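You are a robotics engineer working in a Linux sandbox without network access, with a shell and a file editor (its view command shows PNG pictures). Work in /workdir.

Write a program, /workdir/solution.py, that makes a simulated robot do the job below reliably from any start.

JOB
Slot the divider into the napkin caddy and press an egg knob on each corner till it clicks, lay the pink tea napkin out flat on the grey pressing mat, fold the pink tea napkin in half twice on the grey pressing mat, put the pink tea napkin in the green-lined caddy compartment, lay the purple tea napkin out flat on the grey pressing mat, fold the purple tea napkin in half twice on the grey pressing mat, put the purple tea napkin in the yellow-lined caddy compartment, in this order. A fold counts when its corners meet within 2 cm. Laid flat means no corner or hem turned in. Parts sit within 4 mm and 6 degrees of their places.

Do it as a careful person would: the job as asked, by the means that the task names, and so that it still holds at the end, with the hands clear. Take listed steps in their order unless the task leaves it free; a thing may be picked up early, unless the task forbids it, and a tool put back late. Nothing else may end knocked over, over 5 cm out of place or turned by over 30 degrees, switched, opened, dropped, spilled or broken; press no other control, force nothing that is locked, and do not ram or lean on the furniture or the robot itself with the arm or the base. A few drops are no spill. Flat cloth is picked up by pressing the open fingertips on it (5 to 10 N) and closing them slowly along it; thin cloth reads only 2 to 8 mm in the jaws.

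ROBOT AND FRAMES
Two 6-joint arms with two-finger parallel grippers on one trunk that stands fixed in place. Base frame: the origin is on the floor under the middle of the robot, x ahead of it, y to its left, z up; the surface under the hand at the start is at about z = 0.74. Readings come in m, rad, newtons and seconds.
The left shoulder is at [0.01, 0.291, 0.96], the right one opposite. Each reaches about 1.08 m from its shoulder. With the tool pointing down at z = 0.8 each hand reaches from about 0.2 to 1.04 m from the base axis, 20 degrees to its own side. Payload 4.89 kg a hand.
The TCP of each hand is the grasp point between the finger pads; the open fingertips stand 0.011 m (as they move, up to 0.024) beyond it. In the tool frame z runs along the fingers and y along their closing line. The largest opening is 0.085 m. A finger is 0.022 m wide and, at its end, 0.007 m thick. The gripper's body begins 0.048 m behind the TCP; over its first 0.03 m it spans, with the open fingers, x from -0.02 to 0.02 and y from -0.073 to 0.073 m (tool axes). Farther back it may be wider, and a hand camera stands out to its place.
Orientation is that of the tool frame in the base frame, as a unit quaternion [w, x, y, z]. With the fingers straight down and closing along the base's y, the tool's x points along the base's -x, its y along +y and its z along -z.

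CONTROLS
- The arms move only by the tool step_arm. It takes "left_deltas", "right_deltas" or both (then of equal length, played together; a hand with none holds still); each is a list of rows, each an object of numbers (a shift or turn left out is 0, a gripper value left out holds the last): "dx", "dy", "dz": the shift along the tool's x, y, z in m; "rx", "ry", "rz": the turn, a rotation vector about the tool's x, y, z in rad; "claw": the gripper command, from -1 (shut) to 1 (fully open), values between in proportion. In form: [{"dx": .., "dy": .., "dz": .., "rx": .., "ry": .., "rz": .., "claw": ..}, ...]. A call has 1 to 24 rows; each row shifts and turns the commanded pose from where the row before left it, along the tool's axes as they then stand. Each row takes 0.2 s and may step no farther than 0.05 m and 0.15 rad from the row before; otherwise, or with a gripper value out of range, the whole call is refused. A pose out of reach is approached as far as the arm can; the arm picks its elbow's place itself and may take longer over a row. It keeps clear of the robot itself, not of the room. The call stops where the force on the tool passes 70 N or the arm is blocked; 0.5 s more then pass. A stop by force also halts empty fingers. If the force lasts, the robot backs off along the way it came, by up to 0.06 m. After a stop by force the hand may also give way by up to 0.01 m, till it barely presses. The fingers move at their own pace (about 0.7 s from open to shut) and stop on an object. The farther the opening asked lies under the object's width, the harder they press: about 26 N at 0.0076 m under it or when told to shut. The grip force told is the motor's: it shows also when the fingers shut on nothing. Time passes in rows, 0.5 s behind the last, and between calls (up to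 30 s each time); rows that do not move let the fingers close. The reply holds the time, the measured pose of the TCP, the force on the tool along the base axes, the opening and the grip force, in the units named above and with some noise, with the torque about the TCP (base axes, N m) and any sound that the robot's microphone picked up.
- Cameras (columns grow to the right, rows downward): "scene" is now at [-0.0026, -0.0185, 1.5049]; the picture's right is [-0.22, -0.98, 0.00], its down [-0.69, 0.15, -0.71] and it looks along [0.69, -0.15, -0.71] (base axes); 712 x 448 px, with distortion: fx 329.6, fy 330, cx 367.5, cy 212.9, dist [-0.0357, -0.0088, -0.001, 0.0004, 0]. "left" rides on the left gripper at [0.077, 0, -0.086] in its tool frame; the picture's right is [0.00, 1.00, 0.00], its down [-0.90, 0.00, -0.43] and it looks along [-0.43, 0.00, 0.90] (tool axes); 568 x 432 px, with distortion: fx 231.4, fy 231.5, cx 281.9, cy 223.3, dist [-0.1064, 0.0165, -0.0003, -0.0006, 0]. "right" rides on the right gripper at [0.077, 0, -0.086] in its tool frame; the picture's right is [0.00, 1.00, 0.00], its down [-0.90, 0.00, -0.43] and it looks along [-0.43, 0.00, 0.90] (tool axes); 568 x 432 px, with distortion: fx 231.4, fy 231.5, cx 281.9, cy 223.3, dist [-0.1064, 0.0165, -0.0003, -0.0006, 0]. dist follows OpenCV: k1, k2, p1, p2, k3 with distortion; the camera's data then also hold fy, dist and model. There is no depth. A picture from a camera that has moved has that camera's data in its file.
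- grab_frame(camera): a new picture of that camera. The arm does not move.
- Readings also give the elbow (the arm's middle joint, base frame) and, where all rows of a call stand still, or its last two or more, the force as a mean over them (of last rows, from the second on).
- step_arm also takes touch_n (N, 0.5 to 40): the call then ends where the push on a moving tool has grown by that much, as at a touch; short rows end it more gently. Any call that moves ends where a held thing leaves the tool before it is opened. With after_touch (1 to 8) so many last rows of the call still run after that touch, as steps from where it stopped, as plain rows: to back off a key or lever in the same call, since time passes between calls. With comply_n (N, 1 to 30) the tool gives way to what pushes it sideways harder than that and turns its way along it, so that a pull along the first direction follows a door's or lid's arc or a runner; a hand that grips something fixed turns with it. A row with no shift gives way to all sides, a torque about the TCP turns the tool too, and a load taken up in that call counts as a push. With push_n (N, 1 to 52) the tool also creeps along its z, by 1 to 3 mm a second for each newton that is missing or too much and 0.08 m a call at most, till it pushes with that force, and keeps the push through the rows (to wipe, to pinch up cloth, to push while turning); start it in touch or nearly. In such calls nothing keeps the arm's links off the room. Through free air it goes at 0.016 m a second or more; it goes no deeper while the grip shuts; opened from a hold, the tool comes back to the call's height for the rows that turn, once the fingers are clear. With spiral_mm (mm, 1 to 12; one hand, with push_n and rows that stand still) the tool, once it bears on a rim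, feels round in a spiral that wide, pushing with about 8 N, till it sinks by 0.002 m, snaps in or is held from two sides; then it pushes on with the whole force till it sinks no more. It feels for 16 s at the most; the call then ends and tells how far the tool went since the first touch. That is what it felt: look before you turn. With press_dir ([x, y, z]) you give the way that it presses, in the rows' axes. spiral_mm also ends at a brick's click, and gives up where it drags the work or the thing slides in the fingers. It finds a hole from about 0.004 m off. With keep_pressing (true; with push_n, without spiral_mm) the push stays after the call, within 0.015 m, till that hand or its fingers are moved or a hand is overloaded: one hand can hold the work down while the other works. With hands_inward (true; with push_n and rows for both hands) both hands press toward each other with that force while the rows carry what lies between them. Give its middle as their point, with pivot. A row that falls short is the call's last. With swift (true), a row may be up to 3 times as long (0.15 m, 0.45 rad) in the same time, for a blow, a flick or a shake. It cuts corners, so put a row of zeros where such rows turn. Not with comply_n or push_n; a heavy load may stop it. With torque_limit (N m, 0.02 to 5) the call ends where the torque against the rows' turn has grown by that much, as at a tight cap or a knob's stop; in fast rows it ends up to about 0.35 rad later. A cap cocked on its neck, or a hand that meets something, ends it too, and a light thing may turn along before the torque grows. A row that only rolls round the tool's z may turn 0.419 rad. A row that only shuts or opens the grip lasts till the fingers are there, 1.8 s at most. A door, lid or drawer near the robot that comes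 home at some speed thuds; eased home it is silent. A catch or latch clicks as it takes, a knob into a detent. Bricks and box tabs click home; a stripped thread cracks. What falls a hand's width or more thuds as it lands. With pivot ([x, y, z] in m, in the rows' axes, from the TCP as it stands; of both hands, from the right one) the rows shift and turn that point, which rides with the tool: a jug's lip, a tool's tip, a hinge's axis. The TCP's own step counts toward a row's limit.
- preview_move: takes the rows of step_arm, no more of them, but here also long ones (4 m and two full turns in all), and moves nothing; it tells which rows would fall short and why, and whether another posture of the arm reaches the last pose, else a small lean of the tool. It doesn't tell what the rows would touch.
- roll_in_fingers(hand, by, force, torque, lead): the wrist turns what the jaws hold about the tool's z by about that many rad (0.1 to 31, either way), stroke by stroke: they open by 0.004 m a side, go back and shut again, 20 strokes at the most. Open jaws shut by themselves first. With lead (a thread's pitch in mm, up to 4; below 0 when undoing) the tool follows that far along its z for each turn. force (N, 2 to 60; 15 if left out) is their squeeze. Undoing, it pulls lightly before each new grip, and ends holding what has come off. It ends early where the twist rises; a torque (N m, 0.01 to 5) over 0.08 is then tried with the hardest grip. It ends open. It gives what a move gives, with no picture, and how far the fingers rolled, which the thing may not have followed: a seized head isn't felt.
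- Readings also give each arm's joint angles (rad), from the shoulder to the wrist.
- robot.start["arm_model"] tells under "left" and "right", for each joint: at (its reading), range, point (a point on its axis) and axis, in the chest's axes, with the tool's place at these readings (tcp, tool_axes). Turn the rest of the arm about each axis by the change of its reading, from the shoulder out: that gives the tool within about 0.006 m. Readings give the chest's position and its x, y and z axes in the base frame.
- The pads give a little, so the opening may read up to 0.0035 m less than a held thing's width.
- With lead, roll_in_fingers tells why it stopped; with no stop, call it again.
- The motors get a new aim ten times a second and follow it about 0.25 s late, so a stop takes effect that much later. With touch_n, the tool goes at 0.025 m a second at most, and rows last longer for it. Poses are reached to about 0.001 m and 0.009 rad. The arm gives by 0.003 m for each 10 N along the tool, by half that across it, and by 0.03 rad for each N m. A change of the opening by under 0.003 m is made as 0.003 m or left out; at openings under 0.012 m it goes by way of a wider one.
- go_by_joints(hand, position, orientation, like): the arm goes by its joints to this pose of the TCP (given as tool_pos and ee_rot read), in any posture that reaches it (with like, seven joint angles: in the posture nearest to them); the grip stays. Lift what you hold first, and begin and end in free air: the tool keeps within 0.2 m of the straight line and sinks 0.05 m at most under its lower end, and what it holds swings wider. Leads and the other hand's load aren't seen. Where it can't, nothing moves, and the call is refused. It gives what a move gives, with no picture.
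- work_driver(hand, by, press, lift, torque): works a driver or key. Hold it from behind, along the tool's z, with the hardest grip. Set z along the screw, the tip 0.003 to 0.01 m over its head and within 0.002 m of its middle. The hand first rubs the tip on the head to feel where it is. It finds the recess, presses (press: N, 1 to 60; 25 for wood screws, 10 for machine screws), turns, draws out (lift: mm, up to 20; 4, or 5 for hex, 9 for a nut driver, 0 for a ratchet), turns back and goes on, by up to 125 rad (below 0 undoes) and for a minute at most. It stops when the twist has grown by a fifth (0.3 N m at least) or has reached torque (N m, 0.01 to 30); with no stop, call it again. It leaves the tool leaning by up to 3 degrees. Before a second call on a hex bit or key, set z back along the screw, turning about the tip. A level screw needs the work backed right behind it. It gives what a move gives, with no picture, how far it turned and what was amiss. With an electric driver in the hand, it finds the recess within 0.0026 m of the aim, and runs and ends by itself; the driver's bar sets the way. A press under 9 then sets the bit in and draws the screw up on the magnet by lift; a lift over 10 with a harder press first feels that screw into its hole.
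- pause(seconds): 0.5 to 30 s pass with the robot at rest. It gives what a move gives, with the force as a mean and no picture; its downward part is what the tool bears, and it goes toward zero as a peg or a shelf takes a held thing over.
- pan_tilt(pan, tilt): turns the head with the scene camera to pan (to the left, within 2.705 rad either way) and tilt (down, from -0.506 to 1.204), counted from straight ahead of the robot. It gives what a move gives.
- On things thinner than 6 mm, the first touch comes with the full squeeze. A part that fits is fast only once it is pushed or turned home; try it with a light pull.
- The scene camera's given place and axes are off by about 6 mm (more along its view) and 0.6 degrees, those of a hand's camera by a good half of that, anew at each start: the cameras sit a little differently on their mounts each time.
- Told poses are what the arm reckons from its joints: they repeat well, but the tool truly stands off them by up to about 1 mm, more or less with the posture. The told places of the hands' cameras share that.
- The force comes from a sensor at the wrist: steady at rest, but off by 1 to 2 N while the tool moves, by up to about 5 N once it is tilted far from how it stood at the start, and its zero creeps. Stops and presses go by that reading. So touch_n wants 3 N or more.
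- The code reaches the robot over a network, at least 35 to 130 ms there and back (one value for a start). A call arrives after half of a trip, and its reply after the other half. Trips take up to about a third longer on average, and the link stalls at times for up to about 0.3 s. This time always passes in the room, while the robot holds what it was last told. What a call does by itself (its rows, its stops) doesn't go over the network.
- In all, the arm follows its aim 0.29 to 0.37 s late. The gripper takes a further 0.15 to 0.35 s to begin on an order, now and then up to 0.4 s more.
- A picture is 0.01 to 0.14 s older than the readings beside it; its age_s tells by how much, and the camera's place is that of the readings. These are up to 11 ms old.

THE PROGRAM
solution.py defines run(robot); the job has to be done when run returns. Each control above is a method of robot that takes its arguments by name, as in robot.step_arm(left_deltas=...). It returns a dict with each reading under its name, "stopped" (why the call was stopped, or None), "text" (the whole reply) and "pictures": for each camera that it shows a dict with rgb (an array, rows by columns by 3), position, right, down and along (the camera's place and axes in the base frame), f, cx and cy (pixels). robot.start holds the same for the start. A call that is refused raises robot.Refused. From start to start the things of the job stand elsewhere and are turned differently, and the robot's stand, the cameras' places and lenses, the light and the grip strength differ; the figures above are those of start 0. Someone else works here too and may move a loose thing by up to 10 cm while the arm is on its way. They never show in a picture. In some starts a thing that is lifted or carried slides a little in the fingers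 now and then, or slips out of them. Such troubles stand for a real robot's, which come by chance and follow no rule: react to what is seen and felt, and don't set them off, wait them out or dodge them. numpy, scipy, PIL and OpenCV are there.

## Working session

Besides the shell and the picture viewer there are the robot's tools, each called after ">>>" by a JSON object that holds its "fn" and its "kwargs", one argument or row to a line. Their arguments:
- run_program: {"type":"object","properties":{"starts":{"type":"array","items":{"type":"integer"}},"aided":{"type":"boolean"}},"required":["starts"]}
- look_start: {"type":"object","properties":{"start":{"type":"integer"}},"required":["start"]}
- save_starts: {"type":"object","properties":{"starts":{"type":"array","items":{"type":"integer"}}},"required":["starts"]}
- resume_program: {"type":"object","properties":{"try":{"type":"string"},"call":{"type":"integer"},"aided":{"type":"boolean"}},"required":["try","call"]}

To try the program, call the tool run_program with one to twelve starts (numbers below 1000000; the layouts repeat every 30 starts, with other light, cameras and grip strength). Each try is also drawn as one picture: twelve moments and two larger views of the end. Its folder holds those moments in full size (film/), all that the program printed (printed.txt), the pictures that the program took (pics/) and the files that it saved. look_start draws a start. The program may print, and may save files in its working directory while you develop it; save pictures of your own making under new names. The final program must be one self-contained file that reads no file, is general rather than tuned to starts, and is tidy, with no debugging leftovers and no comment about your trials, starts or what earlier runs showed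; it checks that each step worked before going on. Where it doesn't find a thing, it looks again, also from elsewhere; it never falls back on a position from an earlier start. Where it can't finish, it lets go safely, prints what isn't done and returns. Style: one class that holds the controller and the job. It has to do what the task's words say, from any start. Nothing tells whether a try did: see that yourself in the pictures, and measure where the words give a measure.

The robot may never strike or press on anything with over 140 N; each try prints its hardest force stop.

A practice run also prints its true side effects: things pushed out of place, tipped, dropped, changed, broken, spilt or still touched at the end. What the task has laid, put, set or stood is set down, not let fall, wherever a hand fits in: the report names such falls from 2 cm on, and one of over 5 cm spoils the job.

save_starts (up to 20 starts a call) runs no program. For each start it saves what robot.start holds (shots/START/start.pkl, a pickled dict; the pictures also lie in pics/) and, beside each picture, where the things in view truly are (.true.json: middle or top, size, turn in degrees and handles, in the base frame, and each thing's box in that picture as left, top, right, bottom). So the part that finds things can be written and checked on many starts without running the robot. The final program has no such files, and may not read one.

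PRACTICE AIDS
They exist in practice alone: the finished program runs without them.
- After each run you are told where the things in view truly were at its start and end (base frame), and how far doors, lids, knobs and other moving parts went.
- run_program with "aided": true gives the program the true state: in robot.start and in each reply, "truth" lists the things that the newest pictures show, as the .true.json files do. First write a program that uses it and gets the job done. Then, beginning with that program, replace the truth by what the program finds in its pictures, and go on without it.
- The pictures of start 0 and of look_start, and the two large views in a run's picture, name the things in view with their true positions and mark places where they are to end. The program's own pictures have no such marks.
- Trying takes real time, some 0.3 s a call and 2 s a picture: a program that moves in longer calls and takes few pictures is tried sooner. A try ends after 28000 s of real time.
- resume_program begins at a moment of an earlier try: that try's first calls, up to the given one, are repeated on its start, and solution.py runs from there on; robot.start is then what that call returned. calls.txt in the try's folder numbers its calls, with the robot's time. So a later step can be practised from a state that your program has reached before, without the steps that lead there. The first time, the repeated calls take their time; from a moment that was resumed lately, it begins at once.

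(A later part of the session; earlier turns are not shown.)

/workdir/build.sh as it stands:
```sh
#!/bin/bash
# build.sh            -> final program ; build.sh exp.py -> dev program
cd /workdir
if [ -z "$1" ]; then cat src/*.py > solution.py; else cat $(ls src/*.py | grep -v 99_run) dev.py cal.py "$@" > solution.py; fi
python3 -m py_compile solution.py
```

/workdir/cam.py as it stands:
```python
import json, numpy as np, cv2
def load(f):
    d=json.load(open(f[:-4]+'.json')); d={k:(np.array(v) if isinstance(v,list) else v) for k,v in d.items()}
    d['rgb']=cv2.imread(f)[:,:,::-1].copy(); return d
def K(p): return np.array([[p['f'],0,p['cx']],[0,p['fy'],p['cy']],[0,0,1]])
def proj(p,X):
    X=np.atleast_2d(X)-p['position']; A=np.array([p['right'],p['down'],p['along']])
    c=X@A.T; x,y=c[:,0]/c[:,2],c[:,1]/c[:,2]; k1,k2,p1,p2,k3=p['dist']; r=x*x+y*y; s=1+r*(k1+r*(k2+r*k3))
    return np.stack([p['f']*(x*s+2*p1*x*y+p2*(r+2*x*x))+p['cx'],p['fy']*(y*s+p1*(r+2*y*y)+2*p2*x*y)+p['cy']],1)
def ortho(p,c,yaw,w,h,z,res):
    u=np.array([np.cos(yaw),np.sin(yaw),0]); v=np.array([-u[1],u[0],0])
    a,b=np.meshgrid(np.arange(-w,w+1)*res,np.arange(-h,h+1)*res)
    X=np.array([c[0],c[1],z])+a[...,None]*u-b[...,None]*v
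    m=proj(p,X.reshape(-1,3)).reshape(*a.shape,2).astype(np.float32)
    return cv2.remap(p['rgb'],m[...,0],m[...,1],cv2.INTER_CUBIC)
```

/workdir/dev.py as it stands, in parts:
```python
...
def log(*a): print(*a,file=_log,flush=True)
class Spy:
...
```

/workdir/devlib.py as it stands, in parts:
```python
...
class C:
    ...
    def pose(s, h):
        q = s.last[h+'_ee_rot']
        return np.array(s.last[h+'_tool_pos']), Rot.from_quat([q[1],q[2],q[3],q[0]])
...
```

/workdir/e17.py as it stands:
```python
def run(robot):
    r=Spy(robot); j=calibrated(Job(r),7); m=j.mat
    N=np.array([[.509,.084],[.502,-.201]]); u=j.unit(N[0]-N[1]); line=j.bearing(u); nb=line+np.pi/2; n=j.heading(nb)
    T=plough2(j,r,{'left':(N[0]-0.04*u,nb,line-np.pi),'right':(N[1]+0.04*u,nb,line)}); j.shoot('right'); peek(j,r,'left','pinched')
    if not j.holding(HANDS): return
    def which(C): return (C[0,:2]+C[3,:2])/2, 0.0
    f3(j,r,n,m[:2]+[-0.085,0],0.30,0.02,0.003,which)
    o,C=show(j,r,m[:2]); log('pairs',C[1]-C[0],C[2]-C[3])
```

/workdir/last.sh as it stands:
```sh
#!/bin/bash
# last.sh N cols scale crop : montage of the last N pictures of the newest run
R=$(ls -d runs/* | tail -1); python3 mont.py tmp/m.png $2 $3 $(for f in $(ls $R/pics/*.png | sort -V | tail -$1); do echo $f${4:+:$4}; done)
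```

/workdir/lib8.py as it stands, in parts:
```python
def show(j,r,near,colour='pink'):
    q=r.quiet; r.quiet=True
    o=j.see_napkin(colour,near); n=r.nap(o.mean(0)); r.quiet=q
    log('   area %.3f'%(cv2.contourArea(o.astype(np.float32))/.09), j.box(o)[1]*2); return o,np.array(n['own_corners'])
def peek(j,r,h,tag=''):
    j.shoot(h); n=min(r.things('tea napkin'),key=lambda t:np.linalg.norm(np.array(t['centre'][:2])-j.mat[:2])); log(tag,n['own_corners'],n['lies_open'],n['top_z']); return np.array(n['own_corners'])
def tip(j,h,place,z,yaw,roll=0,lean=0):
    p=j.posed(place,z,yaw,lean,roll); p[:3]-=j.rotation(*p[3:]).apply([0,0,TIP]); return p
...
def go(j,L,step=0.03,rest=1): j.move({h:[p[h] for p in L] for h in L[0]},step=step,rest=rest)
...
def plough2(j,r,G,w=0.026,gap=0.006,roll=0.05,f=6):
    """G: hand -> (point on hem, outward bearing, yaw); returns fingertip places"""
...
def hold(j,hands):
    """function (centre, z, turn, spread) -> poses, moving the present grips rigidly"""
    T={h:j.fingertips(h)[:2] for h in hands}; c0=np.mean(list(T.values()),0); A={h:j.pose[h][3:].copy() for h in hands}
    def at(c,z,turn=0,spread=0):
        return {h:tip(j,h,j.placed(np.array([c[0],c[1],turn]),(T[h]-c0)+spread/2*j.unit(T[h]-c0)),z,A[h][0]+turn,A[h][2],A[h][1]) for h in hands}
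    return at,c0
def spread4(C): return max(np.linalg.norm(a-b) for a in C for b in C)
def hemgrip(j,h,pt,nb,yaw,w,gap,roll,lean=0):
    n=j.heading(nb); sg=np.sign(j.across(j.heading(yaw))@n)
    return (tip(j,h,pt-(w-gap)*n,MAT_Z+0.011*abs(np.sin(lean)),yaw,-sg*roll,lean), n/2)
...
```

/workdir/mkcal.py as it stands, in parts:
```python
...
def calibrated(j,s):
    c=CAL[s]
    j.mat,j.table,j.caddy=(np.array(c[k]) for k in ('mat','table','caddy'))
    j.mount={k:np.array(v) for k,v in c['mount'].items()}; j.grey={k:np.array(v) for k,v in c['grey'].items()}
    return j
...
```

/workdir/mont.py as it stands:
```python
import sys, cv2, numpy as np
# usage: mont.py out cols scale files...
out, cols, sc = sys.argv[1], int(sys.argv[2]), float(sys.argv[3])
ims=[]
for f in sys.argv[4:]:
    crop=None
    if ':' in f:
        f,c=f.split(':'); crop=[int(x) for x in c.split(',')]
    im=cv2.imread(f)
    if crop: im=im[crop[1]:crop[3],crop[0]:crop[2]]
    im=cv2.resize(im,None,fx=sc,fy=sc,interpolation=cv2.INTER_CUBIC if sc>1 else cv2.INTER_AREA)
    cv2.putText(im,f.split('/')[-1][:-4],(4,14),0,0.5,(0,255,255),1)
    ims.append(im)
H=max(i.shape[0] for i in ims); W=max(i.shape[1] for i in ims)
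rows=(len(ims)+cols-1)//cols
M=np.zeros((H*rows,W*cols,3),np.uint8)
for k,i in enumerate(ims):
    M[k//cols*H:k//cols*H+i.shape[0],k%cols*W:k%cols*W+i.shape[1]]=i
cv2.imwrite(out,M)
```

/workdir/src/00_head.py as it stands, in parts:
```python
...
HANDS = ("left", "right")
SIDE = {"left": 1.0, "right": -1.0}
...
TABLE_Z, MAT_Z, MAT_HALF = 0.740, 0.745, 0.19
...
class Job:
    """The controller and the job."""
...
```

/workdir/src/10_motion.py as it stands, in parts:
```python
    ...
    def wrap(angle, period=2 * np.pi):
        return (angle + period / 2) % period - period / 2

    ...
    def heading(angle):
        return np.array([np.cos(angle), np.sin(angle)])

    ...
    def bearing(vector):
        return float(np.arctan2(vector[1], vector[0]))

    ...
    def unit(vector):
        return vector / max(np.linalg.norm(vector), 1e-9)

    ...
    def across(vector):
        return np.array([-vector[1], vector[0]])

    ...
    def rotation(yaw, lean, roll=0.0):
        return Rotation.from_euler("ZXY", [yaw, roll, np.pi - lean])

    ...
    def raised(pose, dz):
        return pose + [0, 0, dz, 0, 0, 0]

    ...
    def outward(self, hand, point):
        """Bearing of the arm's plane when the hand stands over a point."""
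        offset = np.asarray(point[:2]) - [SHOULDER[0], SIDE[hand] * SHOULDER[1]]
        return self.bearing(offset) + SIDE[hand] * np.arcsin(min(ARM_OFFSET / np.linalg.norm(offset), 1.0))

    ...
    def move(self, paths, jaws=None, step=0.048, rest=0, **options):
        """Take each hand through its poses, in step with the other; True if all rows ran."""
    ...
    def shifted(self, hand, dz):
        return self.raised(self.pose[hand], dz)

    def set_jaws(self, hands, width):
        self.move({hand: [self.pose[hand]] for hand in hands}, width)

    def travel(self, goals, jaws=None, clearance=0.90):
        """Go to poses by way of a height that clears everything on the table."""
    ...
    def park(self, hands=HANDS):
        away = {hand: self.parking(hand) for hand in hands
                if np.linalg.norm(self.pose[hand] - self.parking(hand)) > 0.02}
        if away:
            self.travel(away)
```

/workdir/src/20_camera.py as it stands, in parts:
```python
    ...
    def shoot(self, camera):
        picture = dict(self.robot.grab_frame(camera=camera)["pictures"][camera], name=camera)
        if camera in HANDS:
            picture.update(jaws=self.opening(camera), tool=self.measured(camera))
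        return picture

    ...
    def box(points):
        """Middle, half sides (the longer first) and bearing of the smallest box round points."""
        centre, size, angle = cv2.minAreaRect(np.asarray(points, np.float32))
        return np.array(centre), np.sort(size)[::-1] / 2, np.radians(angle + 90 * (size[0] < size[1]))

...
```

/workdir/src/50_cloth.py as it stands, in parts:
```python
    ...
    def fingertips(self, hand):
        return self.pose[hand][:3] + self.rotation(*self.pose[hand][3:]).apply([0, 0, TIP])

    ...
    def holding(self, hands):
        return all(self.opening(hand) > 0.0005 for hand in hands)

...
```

View /workdir/tmp/m.png

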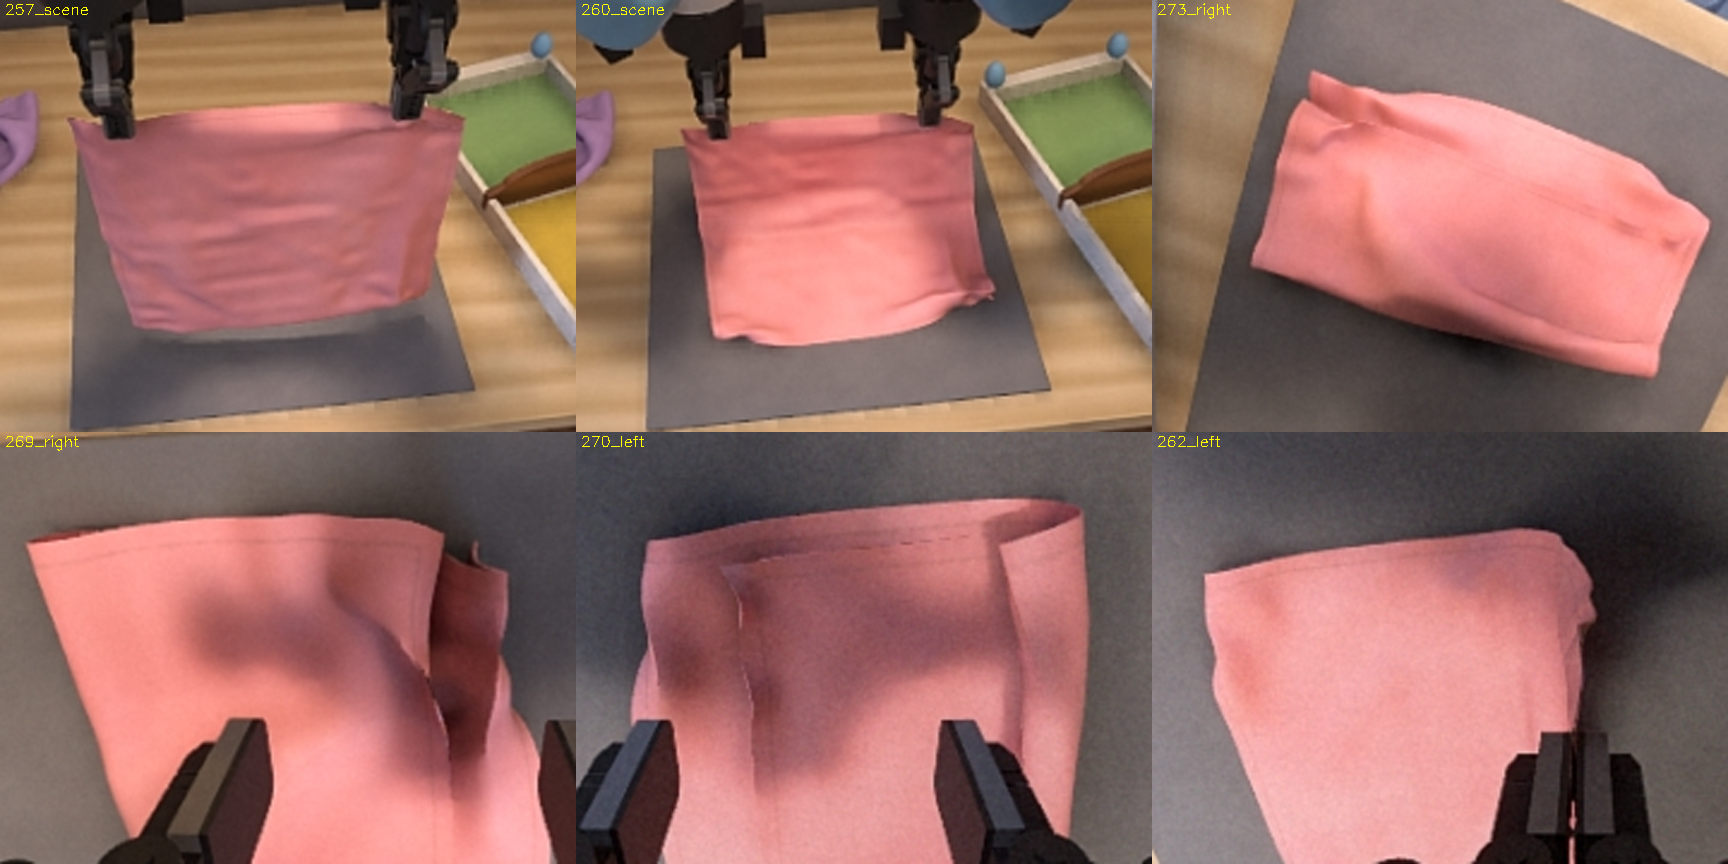

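```bash
cd /workdir
cat >> lib9.py <<'E'
def f3e(j,r,turn0,target,length,inset,back,which,aside=0.0,spread=0.002):
    """after turning by turn0 the held hem's outward normal is -x; drag in over the table's near edge"""
    at,c0=hold(j,HANDS); L=length-inset; z0=MAT_Z; n=np.array([-1.0,0]); edge=np.sort(j.table[:,0])[:2].mean(); H=length/2-inset
    y=target[1]
    go(j,[at(c0,z0+0.05),at((c0+[edge,y])/2,z0+L+0.03,turn0/2),at((edge-0.05,y),z0+L+0.02,turn0,spread),at((edge-0.05,y),z0+H+0.02,turn0,spread)],0.04,2); j.shoot('scene'); peek(j,r,'left','hung')
    go(j,[at(target-(length/2+0.045)*n,z0+H,turn0,spread),at(target-(length/2-0.01)*n,z0+H+0.005,turn0,spread)],0.025,2)
    j.shoot('scene'); j.shoot('right'); C=peek(j,r,'left','half')
    mid,turn=which(C); goal=mid-(inset+back)*n+aside*j.across(n); log('goal',goal,turn)
    R=(length-0.012-2*inset-back)/2; s=goal-R*n; now=np.mean([j.fingertips(h) for h in HANDS],0)
    arc=[at(s+R*np.sin(a)*n*(0.93 if a<1.5 else 1),z0+0.009+R*np.cos(a)*0.93,turn0+turn,spread) for a in (0.2,0.6,1.0,1.3,np.pi/2)]
    go(j,arc,0.025,2); j.shoot('right'); peek(j,r,'left','down')
    j.set_jaws(HANDS,0.016); j.move({h:[j.shifted(h,0.04)] for h in HANDS},step=0.02); j.set_jaws(HANDS,0.06); j.shoot('right'); peek(j,r,'left','free')
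E
sed -i 's/f3(j,r,n,m\[:2\]+\[-0.085,0\]/f3e(j,r,j.wrap(np.pi-nb),m[:2]+[-0.085,0]/' e17.py
./build.sh lib8.py lib9.py e17.py
```

```text
(no output)
```

>>> {"fn": "resume_program", "kwargs": {
  "try": "028_start7",
  "call": 202,
  "aided": true
}}

```text
start 7: the program ran to its end; ended at 368 s after 26 calls; force stops 0; side effects: none; picture: runs/036_start7/film.png
truly, at the start (base frame, m): napkin caddy middle [0.704, -0.407, 0.76], turned 103.0 degrees; caddy divider middle [0.697, -0.124, 0.771], turned -79.0 degrees; egg knob middle [0.781, -0.016, 0.76], turned -84.0 degrees; egg knob middle [0.523, 0.014, 0.76], turned 85.0 degrees; egg knob middle [0.519, -0.042, 0.76], turned 164.0 degrees; egg knob middle [0.612, -0.158, 0.76], turned -159.0 degrees; tea napkin middle [0.534, 0.286, 0.762], its own corners [[0.551, 0.381, 0.741], [0.557, 0.276, 0.74], [0.502, 0.181, 0.741], [0.556, 0.292, 0.795]], 18% lying open; grey pressing mat top [0.653, -0.058, 0.745], turned -90.0 degrees; green-lined caddy compartment top [0.798, -0.385, 0.748], turned 103.0 degrees; tea napkin middle [0.823, 0.264, 0.755], its own corners [[0.704, 0.305, 0.751], [0.734, 0.247, 0.747], [0.946, 0.23, 0.741], [0.855, 0.38, 0.744]], 30% lying open; yellow-lined caddy compartment top [0.611, -0.429, 0.748], turned 103.0 degrees
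truly, at the end (base frame, m): napkin caddy middle [0.705, -0.407, 0.76], turned 103.0 degrees; caddy divider middle [0.705, -0.408, 0.778], turned -77.0 degrees; egg knob middle [0.915, -0.444, 0.788], turned 43.0 degrees; egg knob middle [0.876, -0.281, 0.788], turned 142.0 degrees; egg knob middle [0.495, -0.37, 0.788], turned 170.0 degrees; tea napkin middle [0.615, -0.082, 0.751], its own corners [[0.556, -0.226, 0.749], [0.553, -0.222, 0.748], [0.557, 0.057, 0.752], [0.542, 0.064, 0.746]], 43% lying open; grey pressing mat top [0.653, -0.058, 0.745], turned -90.0 degrees; green-lined caddy compartment top [0.798, -0.385, 0.748], turned 103.0 degrees; tea napkin middle [0.823, 0.264, 0.755], its own corners [[0.704, 0.305, 0.751], [0.734, 0.247, 0.747], [0.946, 0.23, 0.741], [0.855, 0.38, 0.744]], 30% lying open; yellow-lined caddy compartment top [0.611, -0.429, 0.748], turned 103.0 degrees
```

```bash
cd /workdir; cat runs/036_start7/log.txt | cut -c1-200 | tail -17; ./last.sh 10 5 1.0 100,60,480,340
```

```text
  . t=342.4/10 n5 l 0.5281 0.0443 0.7700 f-1.6+0.2+5.4 o1.8 g29 r 0.5228 -0.1621 0.7708 f+1.0+1.1+6.2 o2.4 g5 {'push_n': 6} 
  . t=343.5/12 n2 l 0.5281 0.0443 0.7820 f+0.1-0.8-0.3 o1.8 g30 r 0.5221 -0.1625 0.7825 f+0.0+0.4+0.4 o2.1 g3  
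pinched [[0.794, -0.224, 0.747], [0.505, -0.195, 0.751], [0.518, 0.081, 0.768], [0.791, 0.065, 0.762]] 0.92 0.77
  . t=347.7/24 n17 l 0.3590 0.0458 0.9165 f+0.2-1.8+0.3 o1.8 g30 r 0.3580 -0.1628 0.9175 f+0.3+1.3+0.8 o2.1 g4  
hung [[0.363, -0.223, 0.621], [0.338, -0.19, 0.889], [0.366, 0.085, 0.903], [0.372, 0.061, 0.619]] 0.07 0.904
  . t=352.9/38 n22 l 0.7083 0.0467 0.9015 f+0.7-0.9+0.3 o1.8 g30 r 0.7073 -0.1612 0.9020 f+0.3+0.4+0.6 o2.1 g4  
half [[0.557, -0.227, 0.75], [0.689, -0.191, 0.872], [0.707, 0.086, 0.888], [0.541, 0.063, 0.746]] 0.56 0.889
goal [ 0.572 -0.082] 0.0
  . t=356.1/48 n12 l 0.5728 0.0226 0.7753 f+0.3-1.3+0.7 o1.8 g30 r 0.5718 -0.1860 0.7759 f-0.1+1.8+1.2 o2.1 g3  
down [[0.555, -0.225, 0.746], [0.556, -0.219, 0.747], [0.561, 0.058, 0.76], [0.542, 0.064, 0.746]] 0.43 0.78
  . t=357.8/53 n1 l 0.5728 0.0225 0.7753 f+0.5-0.2+0.7 o15.7 g0 r 0.5718 -0.1860 0.7759 f+0.0+0.3+0.9 o16.1 g0  
  . t=358.9/55 n2 l 0.5723 0.0227 0.8153 f+0.1+0.0-0.3 o15.7 g0 r 0.5715 -0.1859 0.8164 f+0.1-0.5+0.0 o16.1 g0  
  . t=360.5/55 n1 l 0.5723 0.0227 0.8153 f+0.2-0.2-0.2 o60.5 g0 r 0.5716 -0.1859 0.8166 f+0.4-0.6-0.1 o60.5 g0  
free [[0.556, -0.226, 0.749], [0.553, -0.222, 0.748], [0.557, 0.057, 0.752], [0.542, 0.064, 0.746]] 0.43 0.779
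   TRUE nap [0.615, -0.082, 0.751] [[0.556, -0.226, 0.749], [0.553, -0.222, 0.748], [0.557, 0.057, 0.752], [0.542, 0.064, 0.746]] 0.43 0.779
   area 0.425 [0.311  0.1418]
pairs [-0.003  0.004 -0.001] [ 0.015 -0.007  0.006]
```

View /workdir/tmp/m.png

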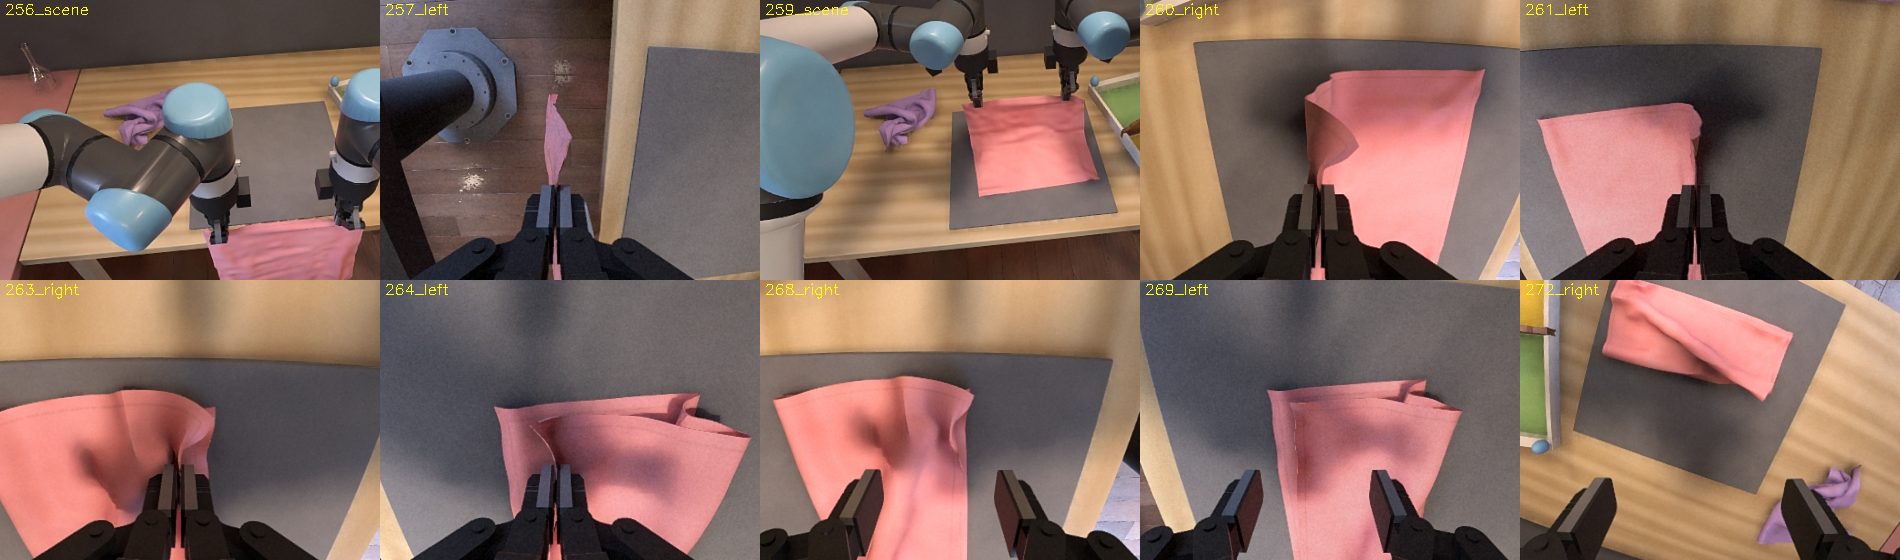

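```bash
cd /workdir
cat >> lib9.py <<'E'
def f3o(j,r,turn0,target,length,inset,back,which,spread=0.002):
    at,c0=hold(j,HANDS); L=length-inset; z0=MAT_Z; n=np.array([-1.0,0]); edge=np.sort(j.table[:,0])[:2].mean(); h=0.075
    y=target[1]
    go(j,[at(c0,z0+0.05),at((c0+[edge,y])/2,z0+L+0.03,turn0/2),at((edge-0.05,y),z0+L+0.02,turn0,spread),at((edge-0.05,y),z0+h,turn0,spread)],0.04,2); j.shoot('scene'); peek(j,r,'left','hung')
    go(j,[at(target-(L-0.035)*n,z0+h,turn0,spread),at(target-0.16*n,z0+0.10,turn0,spread),at(target-0.09*n,z0+0.085,turn0,spread)],0.03,2)
    j.shoot('scene'); j.shoot('right'); C=peek(j,r,'left','half')
    mid,turn=which(C); goal=mid-(inset+back)*n; log('goal',goal,turn)
    go(j,[at(goal-0.02*n,z0+0.045,turn0+turn,spread),at(goal,z0+0.02,turn0+turn,spread),at(goal,z0+0.011,turn0+turn,spread)],0.025,2); j.shoot('right'); peek(j,r,'left','down')
    j.set_jaws(HANDS,0.016); j.move({h:[j.shifted(h,0.04)] for h in HANDS},step=0.02); j.set_jaws(HANDS,0.06); j.shoot('right'); peek(j,r,'left','free')
def grab2(j,r,G,w,f,steps=(0.55,0)):
    def at(h,width): p=G[h][0].copy(); p[:2]+=G[h][1]*width; return p
    if not j.travel({h:j.raised(at(h,w),0.03) for h in G},w,0.82): log('blocked'); return False
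    j.move({h:[j.raised(at(h,w),0.001)] for h in G},step=0.015)
    j.move({h:[j.pose[h]] for h in G},rest=2,push_n=f); log('M',[j.reading[h+'_moment'] for h in G])
    for s in steps:
        Q={h:at(h,w*s) for h in G}
        for h in G: Q[h][2]=j.pose[h][2]
        j.move({h:[Q[h]] for h in G},w*s,rest=1 if s else 3,push_n=f); log('M',[j.reading[h+'_moment'] for h in G])
    j.move({h:[j.raised(at(h,0),0.012)] for h in G},step=0.01)
    return j.holding(G)
def fold2(j,r,o,C):
    m=j.mat; c,half,b=j.box(o); n=j.heading(j.wrap(b,np.pi)%np.pi); nb=j.bearing(n); u=-j.across(n)
    end=o[(o-c)@n>half[0]-0.04]; lo,hi=((end-c)@u).min(),((end-c)@u).max()
    def pt(s): q=end[np.abs((end-c)@u-s)<0.011]; return c+s*u+((q-c)@n).max()*n
    G={'right':hemgrip(j,'right',pt(lo+0.033),nb,nb-np.pi/2,0.036,0.005,0.075),'left':hemgrip(j,'left',pt(hi-0.014),nb,nb-1.5*np.pi,0.036,0.005,0.075,0.35)}
    ok=grab2(j,r,G,0.036,10); j.shoot('left'); peek(j,r,'right','ploughed')
    if not ok: return
    far=np.argsort(C[:,1])[:2]; side=np.mean([j.fingertips(h)[:2] for h in HANDS],0)@u-(c@u+lo)
    def which(C): return C[far,:2].mean(0)+[0,side], 0.0
    f3o(j,r,j.wrap(np.pi-nb),m[:2]+[-0.10,0],0.30,0.028,0.0,which,0.0)
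    o,C=show(j,r,m[:2]); log('spread',spread4(C))
E
cat > e17.py <<'E'
def run(robot):
    r=Spy(robot); j=calibrated(Job(r),7); m=j.mat
    N=np.array([[.509,.084],[.502,-.201]]); u=j.unit(N[0]-N[1]); line=j.bearing(u); nb=line+np.pi/2; n=j.heading(nb)
    T=plough2(j,r,{'left':(N[0]-0.04*u,nb,line-np.pi),'right':(N[1]+0.04*u,nb,line)}); j.shoot('right'); peek(j,r,'left','pinched')
    if not j.holding(HANDS): return
    def which(C): return (C[0,:2]+C[3,:2])/2, 0.0
    f3o(j,r,j.wrap(np.pi-nb),m[:2]+[-0.12,0],0.30,0.02,0.0,which)
    o,C=show(j,r,m[:2]); log('pairs',C[1]-C[0],C[2]-C[3])
    fold2(j,r,o,C)
E
./build.sh lib8.py lib9.py e17.py
```

```text
(no output)
```

>>> {"fn": "resume_program", "kwargs": {
  "try": "028_start7",
  "call": 202,
  "aided": true
}}

```text
start 7: the program ran to its end; ended at 374 s after 29 calls; force stops 0; side effects: none; picture: runs/037_start7/film.png
truly, at the start (base frame, m): napkin caddy middle [0.704, -0.407, 0.76], turned 103.0 degrees; caddy divider middle [0.697, -0.124, 0.771], turned -79.0 degrees; egg knob middle [0.781, -0.016, 0.76], turned -84.0 degrees; egg knob middle [0.523, 0.014, 0.76], turned 85.0 degrees; egg knob middle [0.519, -0.042, 0.76], turned 164.0 degrees; egg knob middle [0.612, -0.158, 0.76], turned -159.0 degrees; tea napkin middle [0.534, 0.286, 0.762], its own corners [[0.551, 0.381, 0.741], [0.557, 0.276, 0.74], [0.502, 0.181, 0.741], [0.556, 0.292, 0.795]], 18% lying open; grey pressing mat top [0.653, -0.058, 0.745], turned -90.0 degrees; green-lined caddy compartment top [0.798, -0.385, 0.748], turned 103.0 degrees; tea napkin middle [0.823, 0.264, 0.755], its own corners [[0.704, 0.305, 0.751], [0.734, 0.247, 0.747], [0.946, 0.23, 0.741], [0.855, 0.38, 0.744]], 30%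 lying open; yellow-lined caddy compartment top [0.611, -0.429, 0.748], turned 103.0 degrees
truly, at the end (base frame, m): napkin caddy middle [0.705, -0.407, 0.76], turned 103.0 degrees; egg knob middle [0.495, -0.37, 0.788], turned 170.0 degrees; tea napkin middle [0.589, -0.081, 0.749], its own corners [[0.53, -0.228, 0.749], [0.531, -0.227, 0.75], [0.511, 0.055, 0.756], [0.513, 0.063, 0.746]], 47% lying open; grey pressing mat top [0.653, -0.058, 0.745], turned -90.0 degrees; tea napkin middle [0.823, 0.264, 0.755], its own corners [[0.704, 0.305, 0.751], [0.734, 0.247, 0.747], [0.946, 0.23, 0.741], [0.855, 0.38, 0.744]], 30% lying open
```

```bash
cd /workdir; cat runs/037_start7/log.txt | cut -c1-200 | tail -42; ./last.sh 20 5 1.0 100,60,480,340
```

```text
  . t=337.1/2 n16 l 0.5146 0.0452 0.7988 f+0.2-0.3+0.6 o25.5 g0 r 0.5090 -0.1623 0.8000 f+0.0-0.8+0.5 o25.9 g0  
  . t=338.1/4 n2 l 0.5151 0.0449 0.7696 f+0.1-0.3+1.5 o25.9 g0 r 0.5089 -0.1621 0.7709 f-0.2-0.8+0.4 o25.9 g0  
  . t=339.4/6 n3 l 0.5152 0.0450 0.7695 f-0.2+0.4+5.4 o25.9 g0 r 0.5092 -0.1621 0.7699 f-0.8-0.5+6.1 o25.9 g1 {'push_n': 6} 
  . t=340.7/8 n3 l 0.5197 0.0448 0.7699 f-3.9+0.3+6.4 o14.3 g0 r 0.5142 -0.1625 0.7699 f-3.9-0.5+7.2 o14.3 g0 {'push_n': 6} 
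  . t=342.4/11 n5 l 0.5280 0.0444 0.7700 f-2.2+0.5+6.7 o1.8 g30 r 0.5227 -0.1623 0.7705 f-0.8+1.0+5.2 o2.4 g6 {'push_n': 6} 
  . t=343.5/14 n2 l 0.5279 0.0445 0.7816 f+0.1-0.5+0.0 o1.8 g30 r 0.5224 -0.1621 0.7823 f+0.0-0.2+0.6 o2.1 g6  
pinched [[0.793, -0.223, 0.747], [0.506, -0.195, 0.751], [0.519, 0.081, 0.769], [0.791, 0.066, 0.762]] 0.93 0.769
  . t=348.1/25 n19 l 0.3586 0.0465 0.8407 f+0.6-1.3+0.6 o1.8 g30 r 0.3584 -0.1623 0.8428 f+0.2+0.6+1.4 o2.1 g5  
hung [[0.388, -0.222, 0.548], [0.336, -0.188, 0.815], [0.368, 0.084, 0.828], [0.396, 0.059, 0.546]] 0.11 0.829
  . t=353.5/38 n22 l 0.6228 0.0470 0.8515 f+0.4-0.7+0.7 o1.8 g30 r 0.6218 -0.1612 0.8526 f+0.6+0.4+0.3 o2.1 g6  
half [[0.531, -0.229, 0.75], [0.601, -0.187, 0.824], [0.617, 0.085, 0.838], [0.514, 0.063, 0.746]] 0.57 0.84
goal [ 0.5425 -0.083 ] 0.0
  . t=356.1/45 n9 l 0.5426 0.0212 0.7774 f+0.3-1.3+1.1 o1.8 g30 r 0.5417 -0.1873 0.7794 f-0.9+0.4+2.0 o2.1 g6  
down [[0.53, -0.228, 0.748], [0.528, -0.222, 0.749], [0.534, 0.054, 0.772], [0.514, 0.063, 0.746]] 0.45 0.775
  . t=357.5/49 n1 l 0.5426 0.0212 0.7774 f+0.3-0.5+0.7 o15.7 g0 r 0.5417 -0.1874 0.7787 f+0.0-0.4+0.6 o16.1 g0  
  . t=358.6/52 n2 l 0.5426 0.0212 0.8176 f+0.3+0.0+0.0 o15.7 g0 r 0.5415 -0.1873 0.8189 f+0.1+0.0+0.1 o16.1 g0  
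  . t=360.1/52 n1 l 0.5427 0.0212 0.8177 f+0.2-0.3-0.3 o60.5 g0 r 0.5415 -0.1873 0.8188 f-0.3+0.0+0.0 o59.8 g0  
free [[0.53, -0.228, 0.749], [0.531, -0.227, 0.75], [0.511, 0.055, 0.756], [0.513, 0.063, 0.746]] 0.47 0.775
   TRUE nap [0.589, -0.081, 0.749] [[0.53, -0.228, 0.749], [0.531, -0.227, 0.75], [0.511, 0.055, 0.756], [0.513, 0.063, 0.746]] 0.47 0.775
   area 0.473 [0.3109 0.1504]
pairs [0.001 0.001 0.001] [-0.002 -0.008  0.01 ]
  . t=373.7/62 n24 l 0.6264 0.0800 0.8222 f+0.5-0.1-0.1 o36.4 g0 r 0.5381 0.0562 0.8175 f+0.2+0.3+0.4 o36.7 g0  ['left hand out of reach, approached as far as the arm can: row 24 (row 24: the arm woul
blocked
ploughed [[0.53, -0.228, 0.749], [0.531, -0.227, 0.75], [0.511, 0.055, 0.756], [0.513, 0.063, 0.746]] 0.47 0.775
```

View /workdir/tmp/m.png

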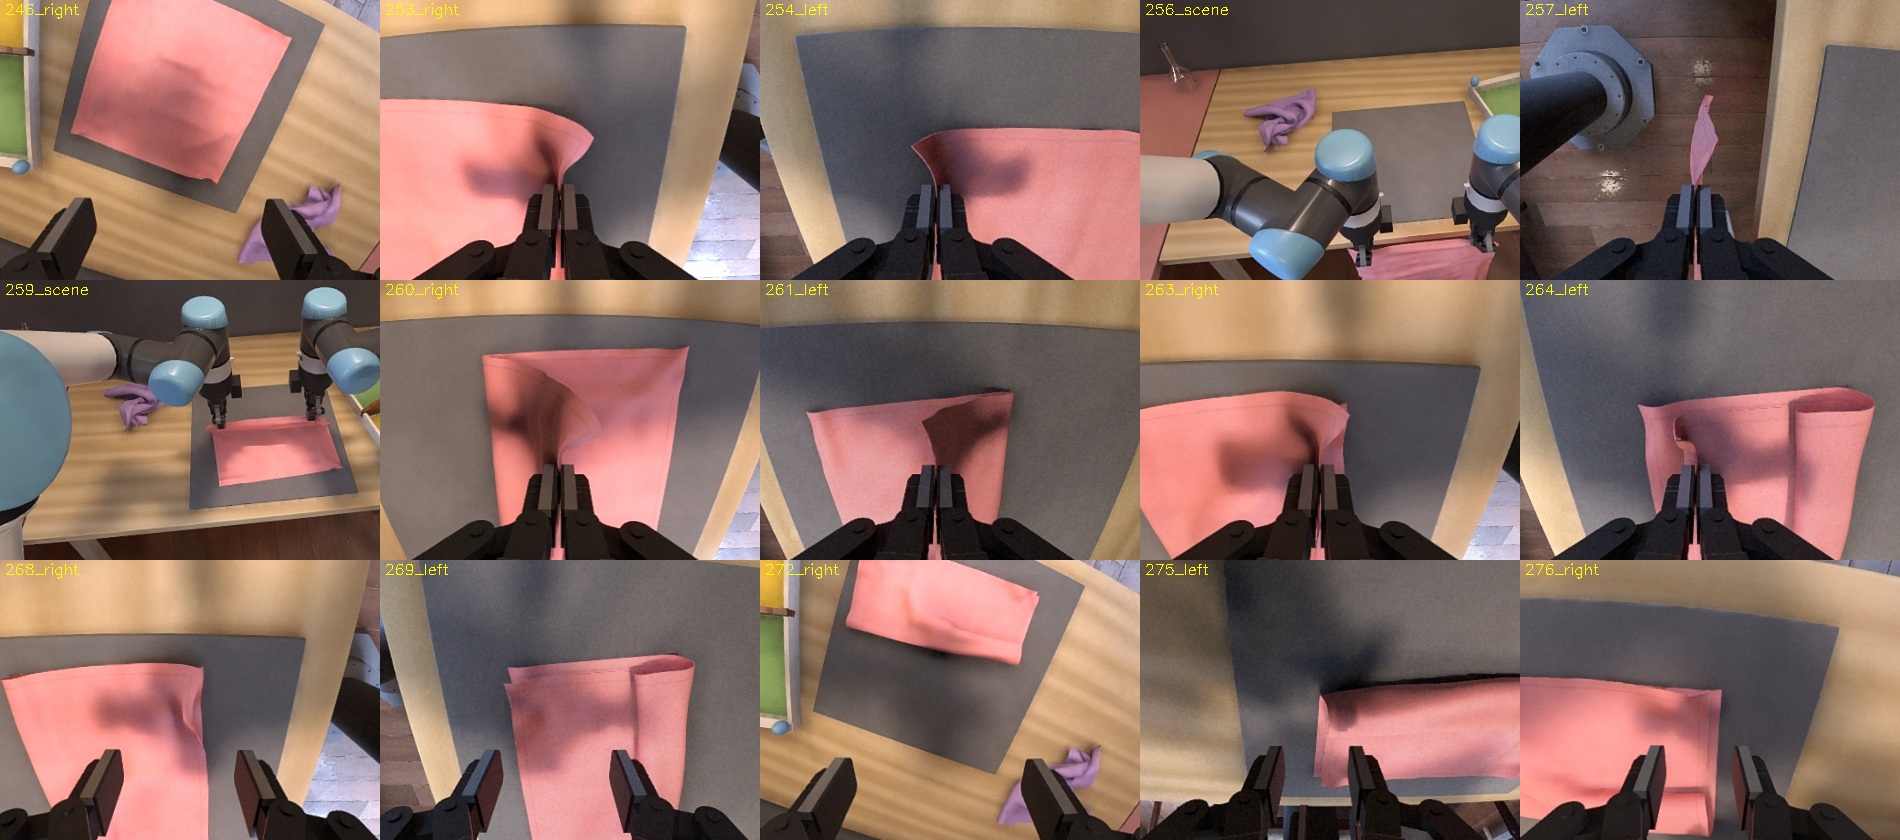

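```bash
cd /workdir; grep -o "left hand out of reach.*" runs/037_start7/log.txt; python3 - <<'E'
from cam import *
R='runs/037_start7/pics/'
ims=[ortho(load(R+f),(.6,-.07),np.pi/2,350,220,.746,.0005) for f in ('272_right.png','269_left.png','261_left.png','264_left.png')]
cv2.imwrite('tmp/m.png',np.vstack([np.hstack(ims[:2]),np.hstack(ims[2:])])[:,:,::-1])
E
```

```text
left hand out of reach, approached as far as the arm can: row 24 (row 24: the arm would meet the other arm; short by 0.0']
```

View /workdir/tmp/m.png

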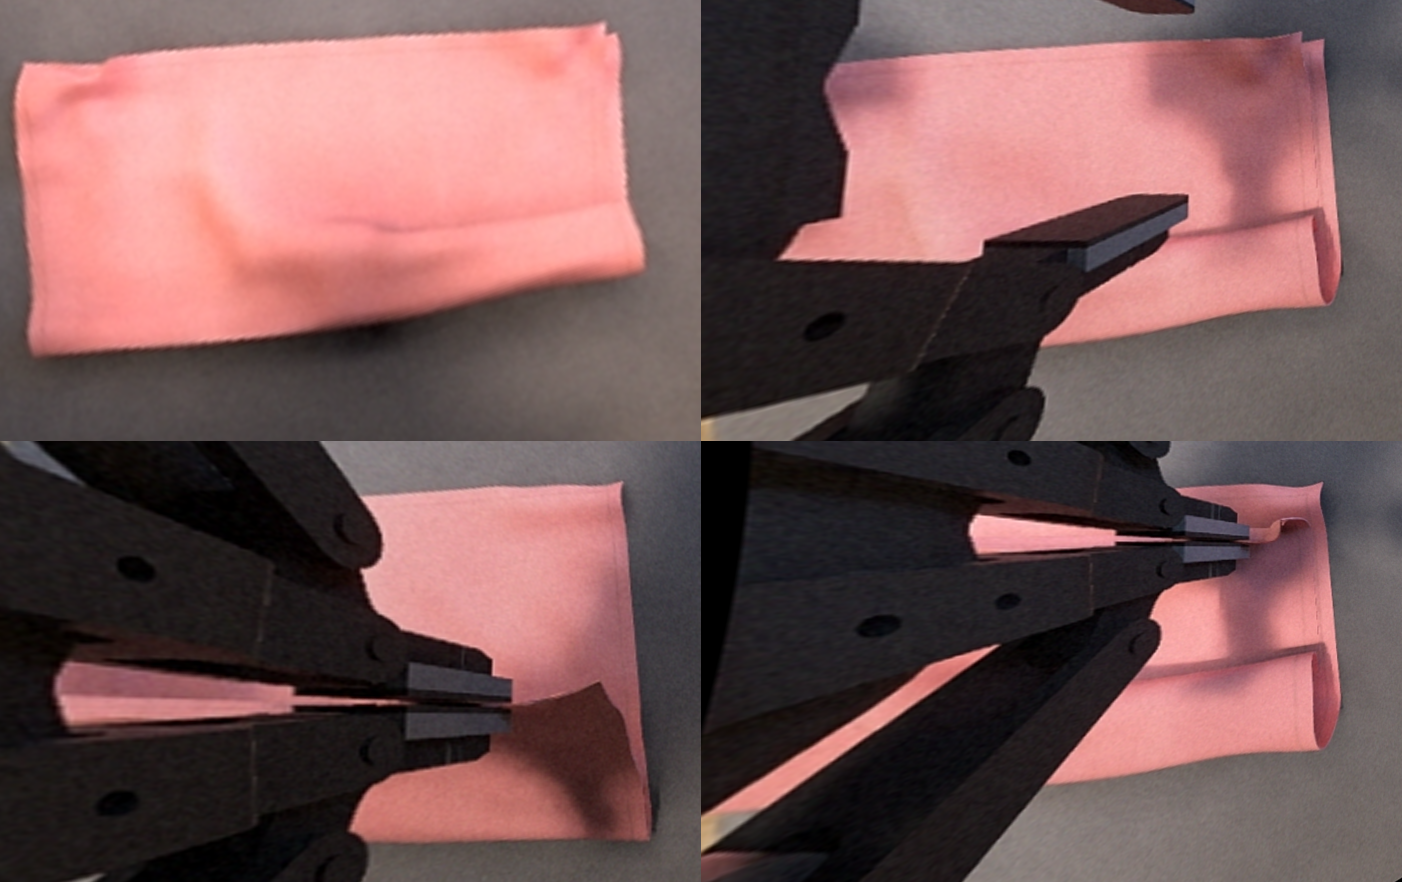

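```bash
cd /workdir
cat > e18.py <<'E'
def rows(j,h,goal):
    p,R=j.aim[h]; G=j.rotation(*goal[3:]); s=R.inv().apply(goal[:3]-p); t=(R.inv()*G).as_rotvec()
    return [dict(zip(("dx","dy","dz","rx","ry","rz"),map(float,[*s,*t])))]
def run(robot):
    r=Spy(robot); r.quiet=True; j=calibrated(Job(r),7); j.park(); first=True
    for name,c,line in (('x left far',(.60,.08),0.0),('x right far',(.60,-.2),np.pi),('y',(.60,-.06),np.pi/2),('y near',(.36,-.06),np.pi/2),('x right far at left end',(.60,.08),np.pi)):
        u=j.heading(line); c=np.array(c)
        def P(d,ll,lr):
            o={}
            for h,l in (('left',ll),('right',lr)):
                p=c+SIDE[h]*d/2*u; y=j.bearing(-SIDE[h]*u); pl=j.outward(h,p); y=pl+j.wrap(y-pl)
                o[h]=tip(j,h,p,0.86,y,0,l)
            return o
        j.park(); ok=j.travel(P(0.2,0,0),0.036); log(name,ok)
        for ll,lr in ((0,0),(0,.2),(0,.35),(0,.5),(0,.7),(.2,0),(.35,0),(.5,0),(.7,0),(.15,.15),(.25,.25)):
            best=None
            for d in (0.18,0.16,0.14,0.13,0.12,0.11,0.10,0.09,0.08,0.07,0.06):
                Q=P(d,ll,lr); L=robot.preview_move(left_deltas=rows(j,'left',Q['left']),right_deltas=rows(j,'right',Q['right']))
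                if first: log(L); first=False
                if 'short' in L['text'] and 'meet' in L['text'] or 'out of reach' in L['text']: break
                best=d
            log('  ',ll,lr,best,L['text'][:150].replace('\n',' | '))
E
./build.sh lib8.py lib9.py e18.py
```

```text
(no output)
```

>>> {"fn": "run_program", "kwargs": {
  "starts": [7],
  "aided": true
}}

```text
start 7: the program ran to its end; ended at 69 s after 498 calls; force stops 0; side effects: none; picture: runs/038_start7/film.png
truly, at the start (base frame, m): napkin caddy middle [0.704, -0.407, 0.76], turned 103.0 degrees; caddy divider middle [0.697, -0.124, 0.771], turned -79.0 degrees; egg knob middle [0.781, -0.016, 0.76], turned -84.0 degrees; egg knob middle [0.523, 0.014, 0.76], turned 85.0 degrees; egg knob middle [0.519, -0.042, 0.76], turned 164.0 degrees; egg knob middle [0.612, -0.158, 0.76], turned -159.0 degrees; tea napkin middle [0.534, 0.286, 0.762], its own corners [[0.551, 0.381, 0.741], [0.557, 0.276, 0.74], [0.502, 0.181, 0.741], [0.556, 0.292, 0.795]], 18% lying open; grey pressing mat top [0.653, -0.058, 0.745], turned -90.0 degrees; green-lined caddy compartment top [0.798, -0.385, 0.748], turned 103.0 degrees; tea napkin middle [0.823, 0.264, 0.755], its own corners [[0.704, 0.305, 0.751], [0.734, 0.247, 0.747], [0.946, 0.23, 0.741], [0.855, 0.38, 0.744]], 30% lying open; yellow-lined caddy compartment top [0.611, -0.429, 0.748], turned 103.0 degrees
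truly, at the end (base frame, m): napkin caddy middle [0.704, -0.407, 0.76], turned 103.0 degrees; caddy divider middle [0.697, -0.124, 0.771], turned -79.0 degrees; egg knob middle [0.781, -0.016, 0.76], turned -84.0 degrees; egg knob middle [0.523, 0.014, 0.76], turned 85.0 degrees; egg knob middle [0.519, -0.042, 0.76], turned 164.0 degrees; egg knob middle [0.612, -0.158, 0.76], turned -159.0 degrees; tea napkin middle [0.534, 0.286, 0.762], its own corners [[0.551, 0.381, 0.741], [0.557, 0.276, 0.74], [0.502, 0.181, 0.741], [0.556, 0.292, 0.795]], 18% lying open; grey pressing mat top [0.653, -0.058, 0.745], turned -90.0 degrees; green-lined caddy compartment top [0.798, -0.385, 0.748], turned 103.0 degrees; tea napkin middle [0.823, 0.264, 0.755], its own corners [[0.704, 0.305, 0.751], [0.734, 0.247, 0.747], [0.946, 0.23, 0.741], [0.855, 0.38, 0.744]], 30% lying open; yellow-lined caddy compartment top [0.611, -0.429, 0.748], turned 103.0 degrees
```

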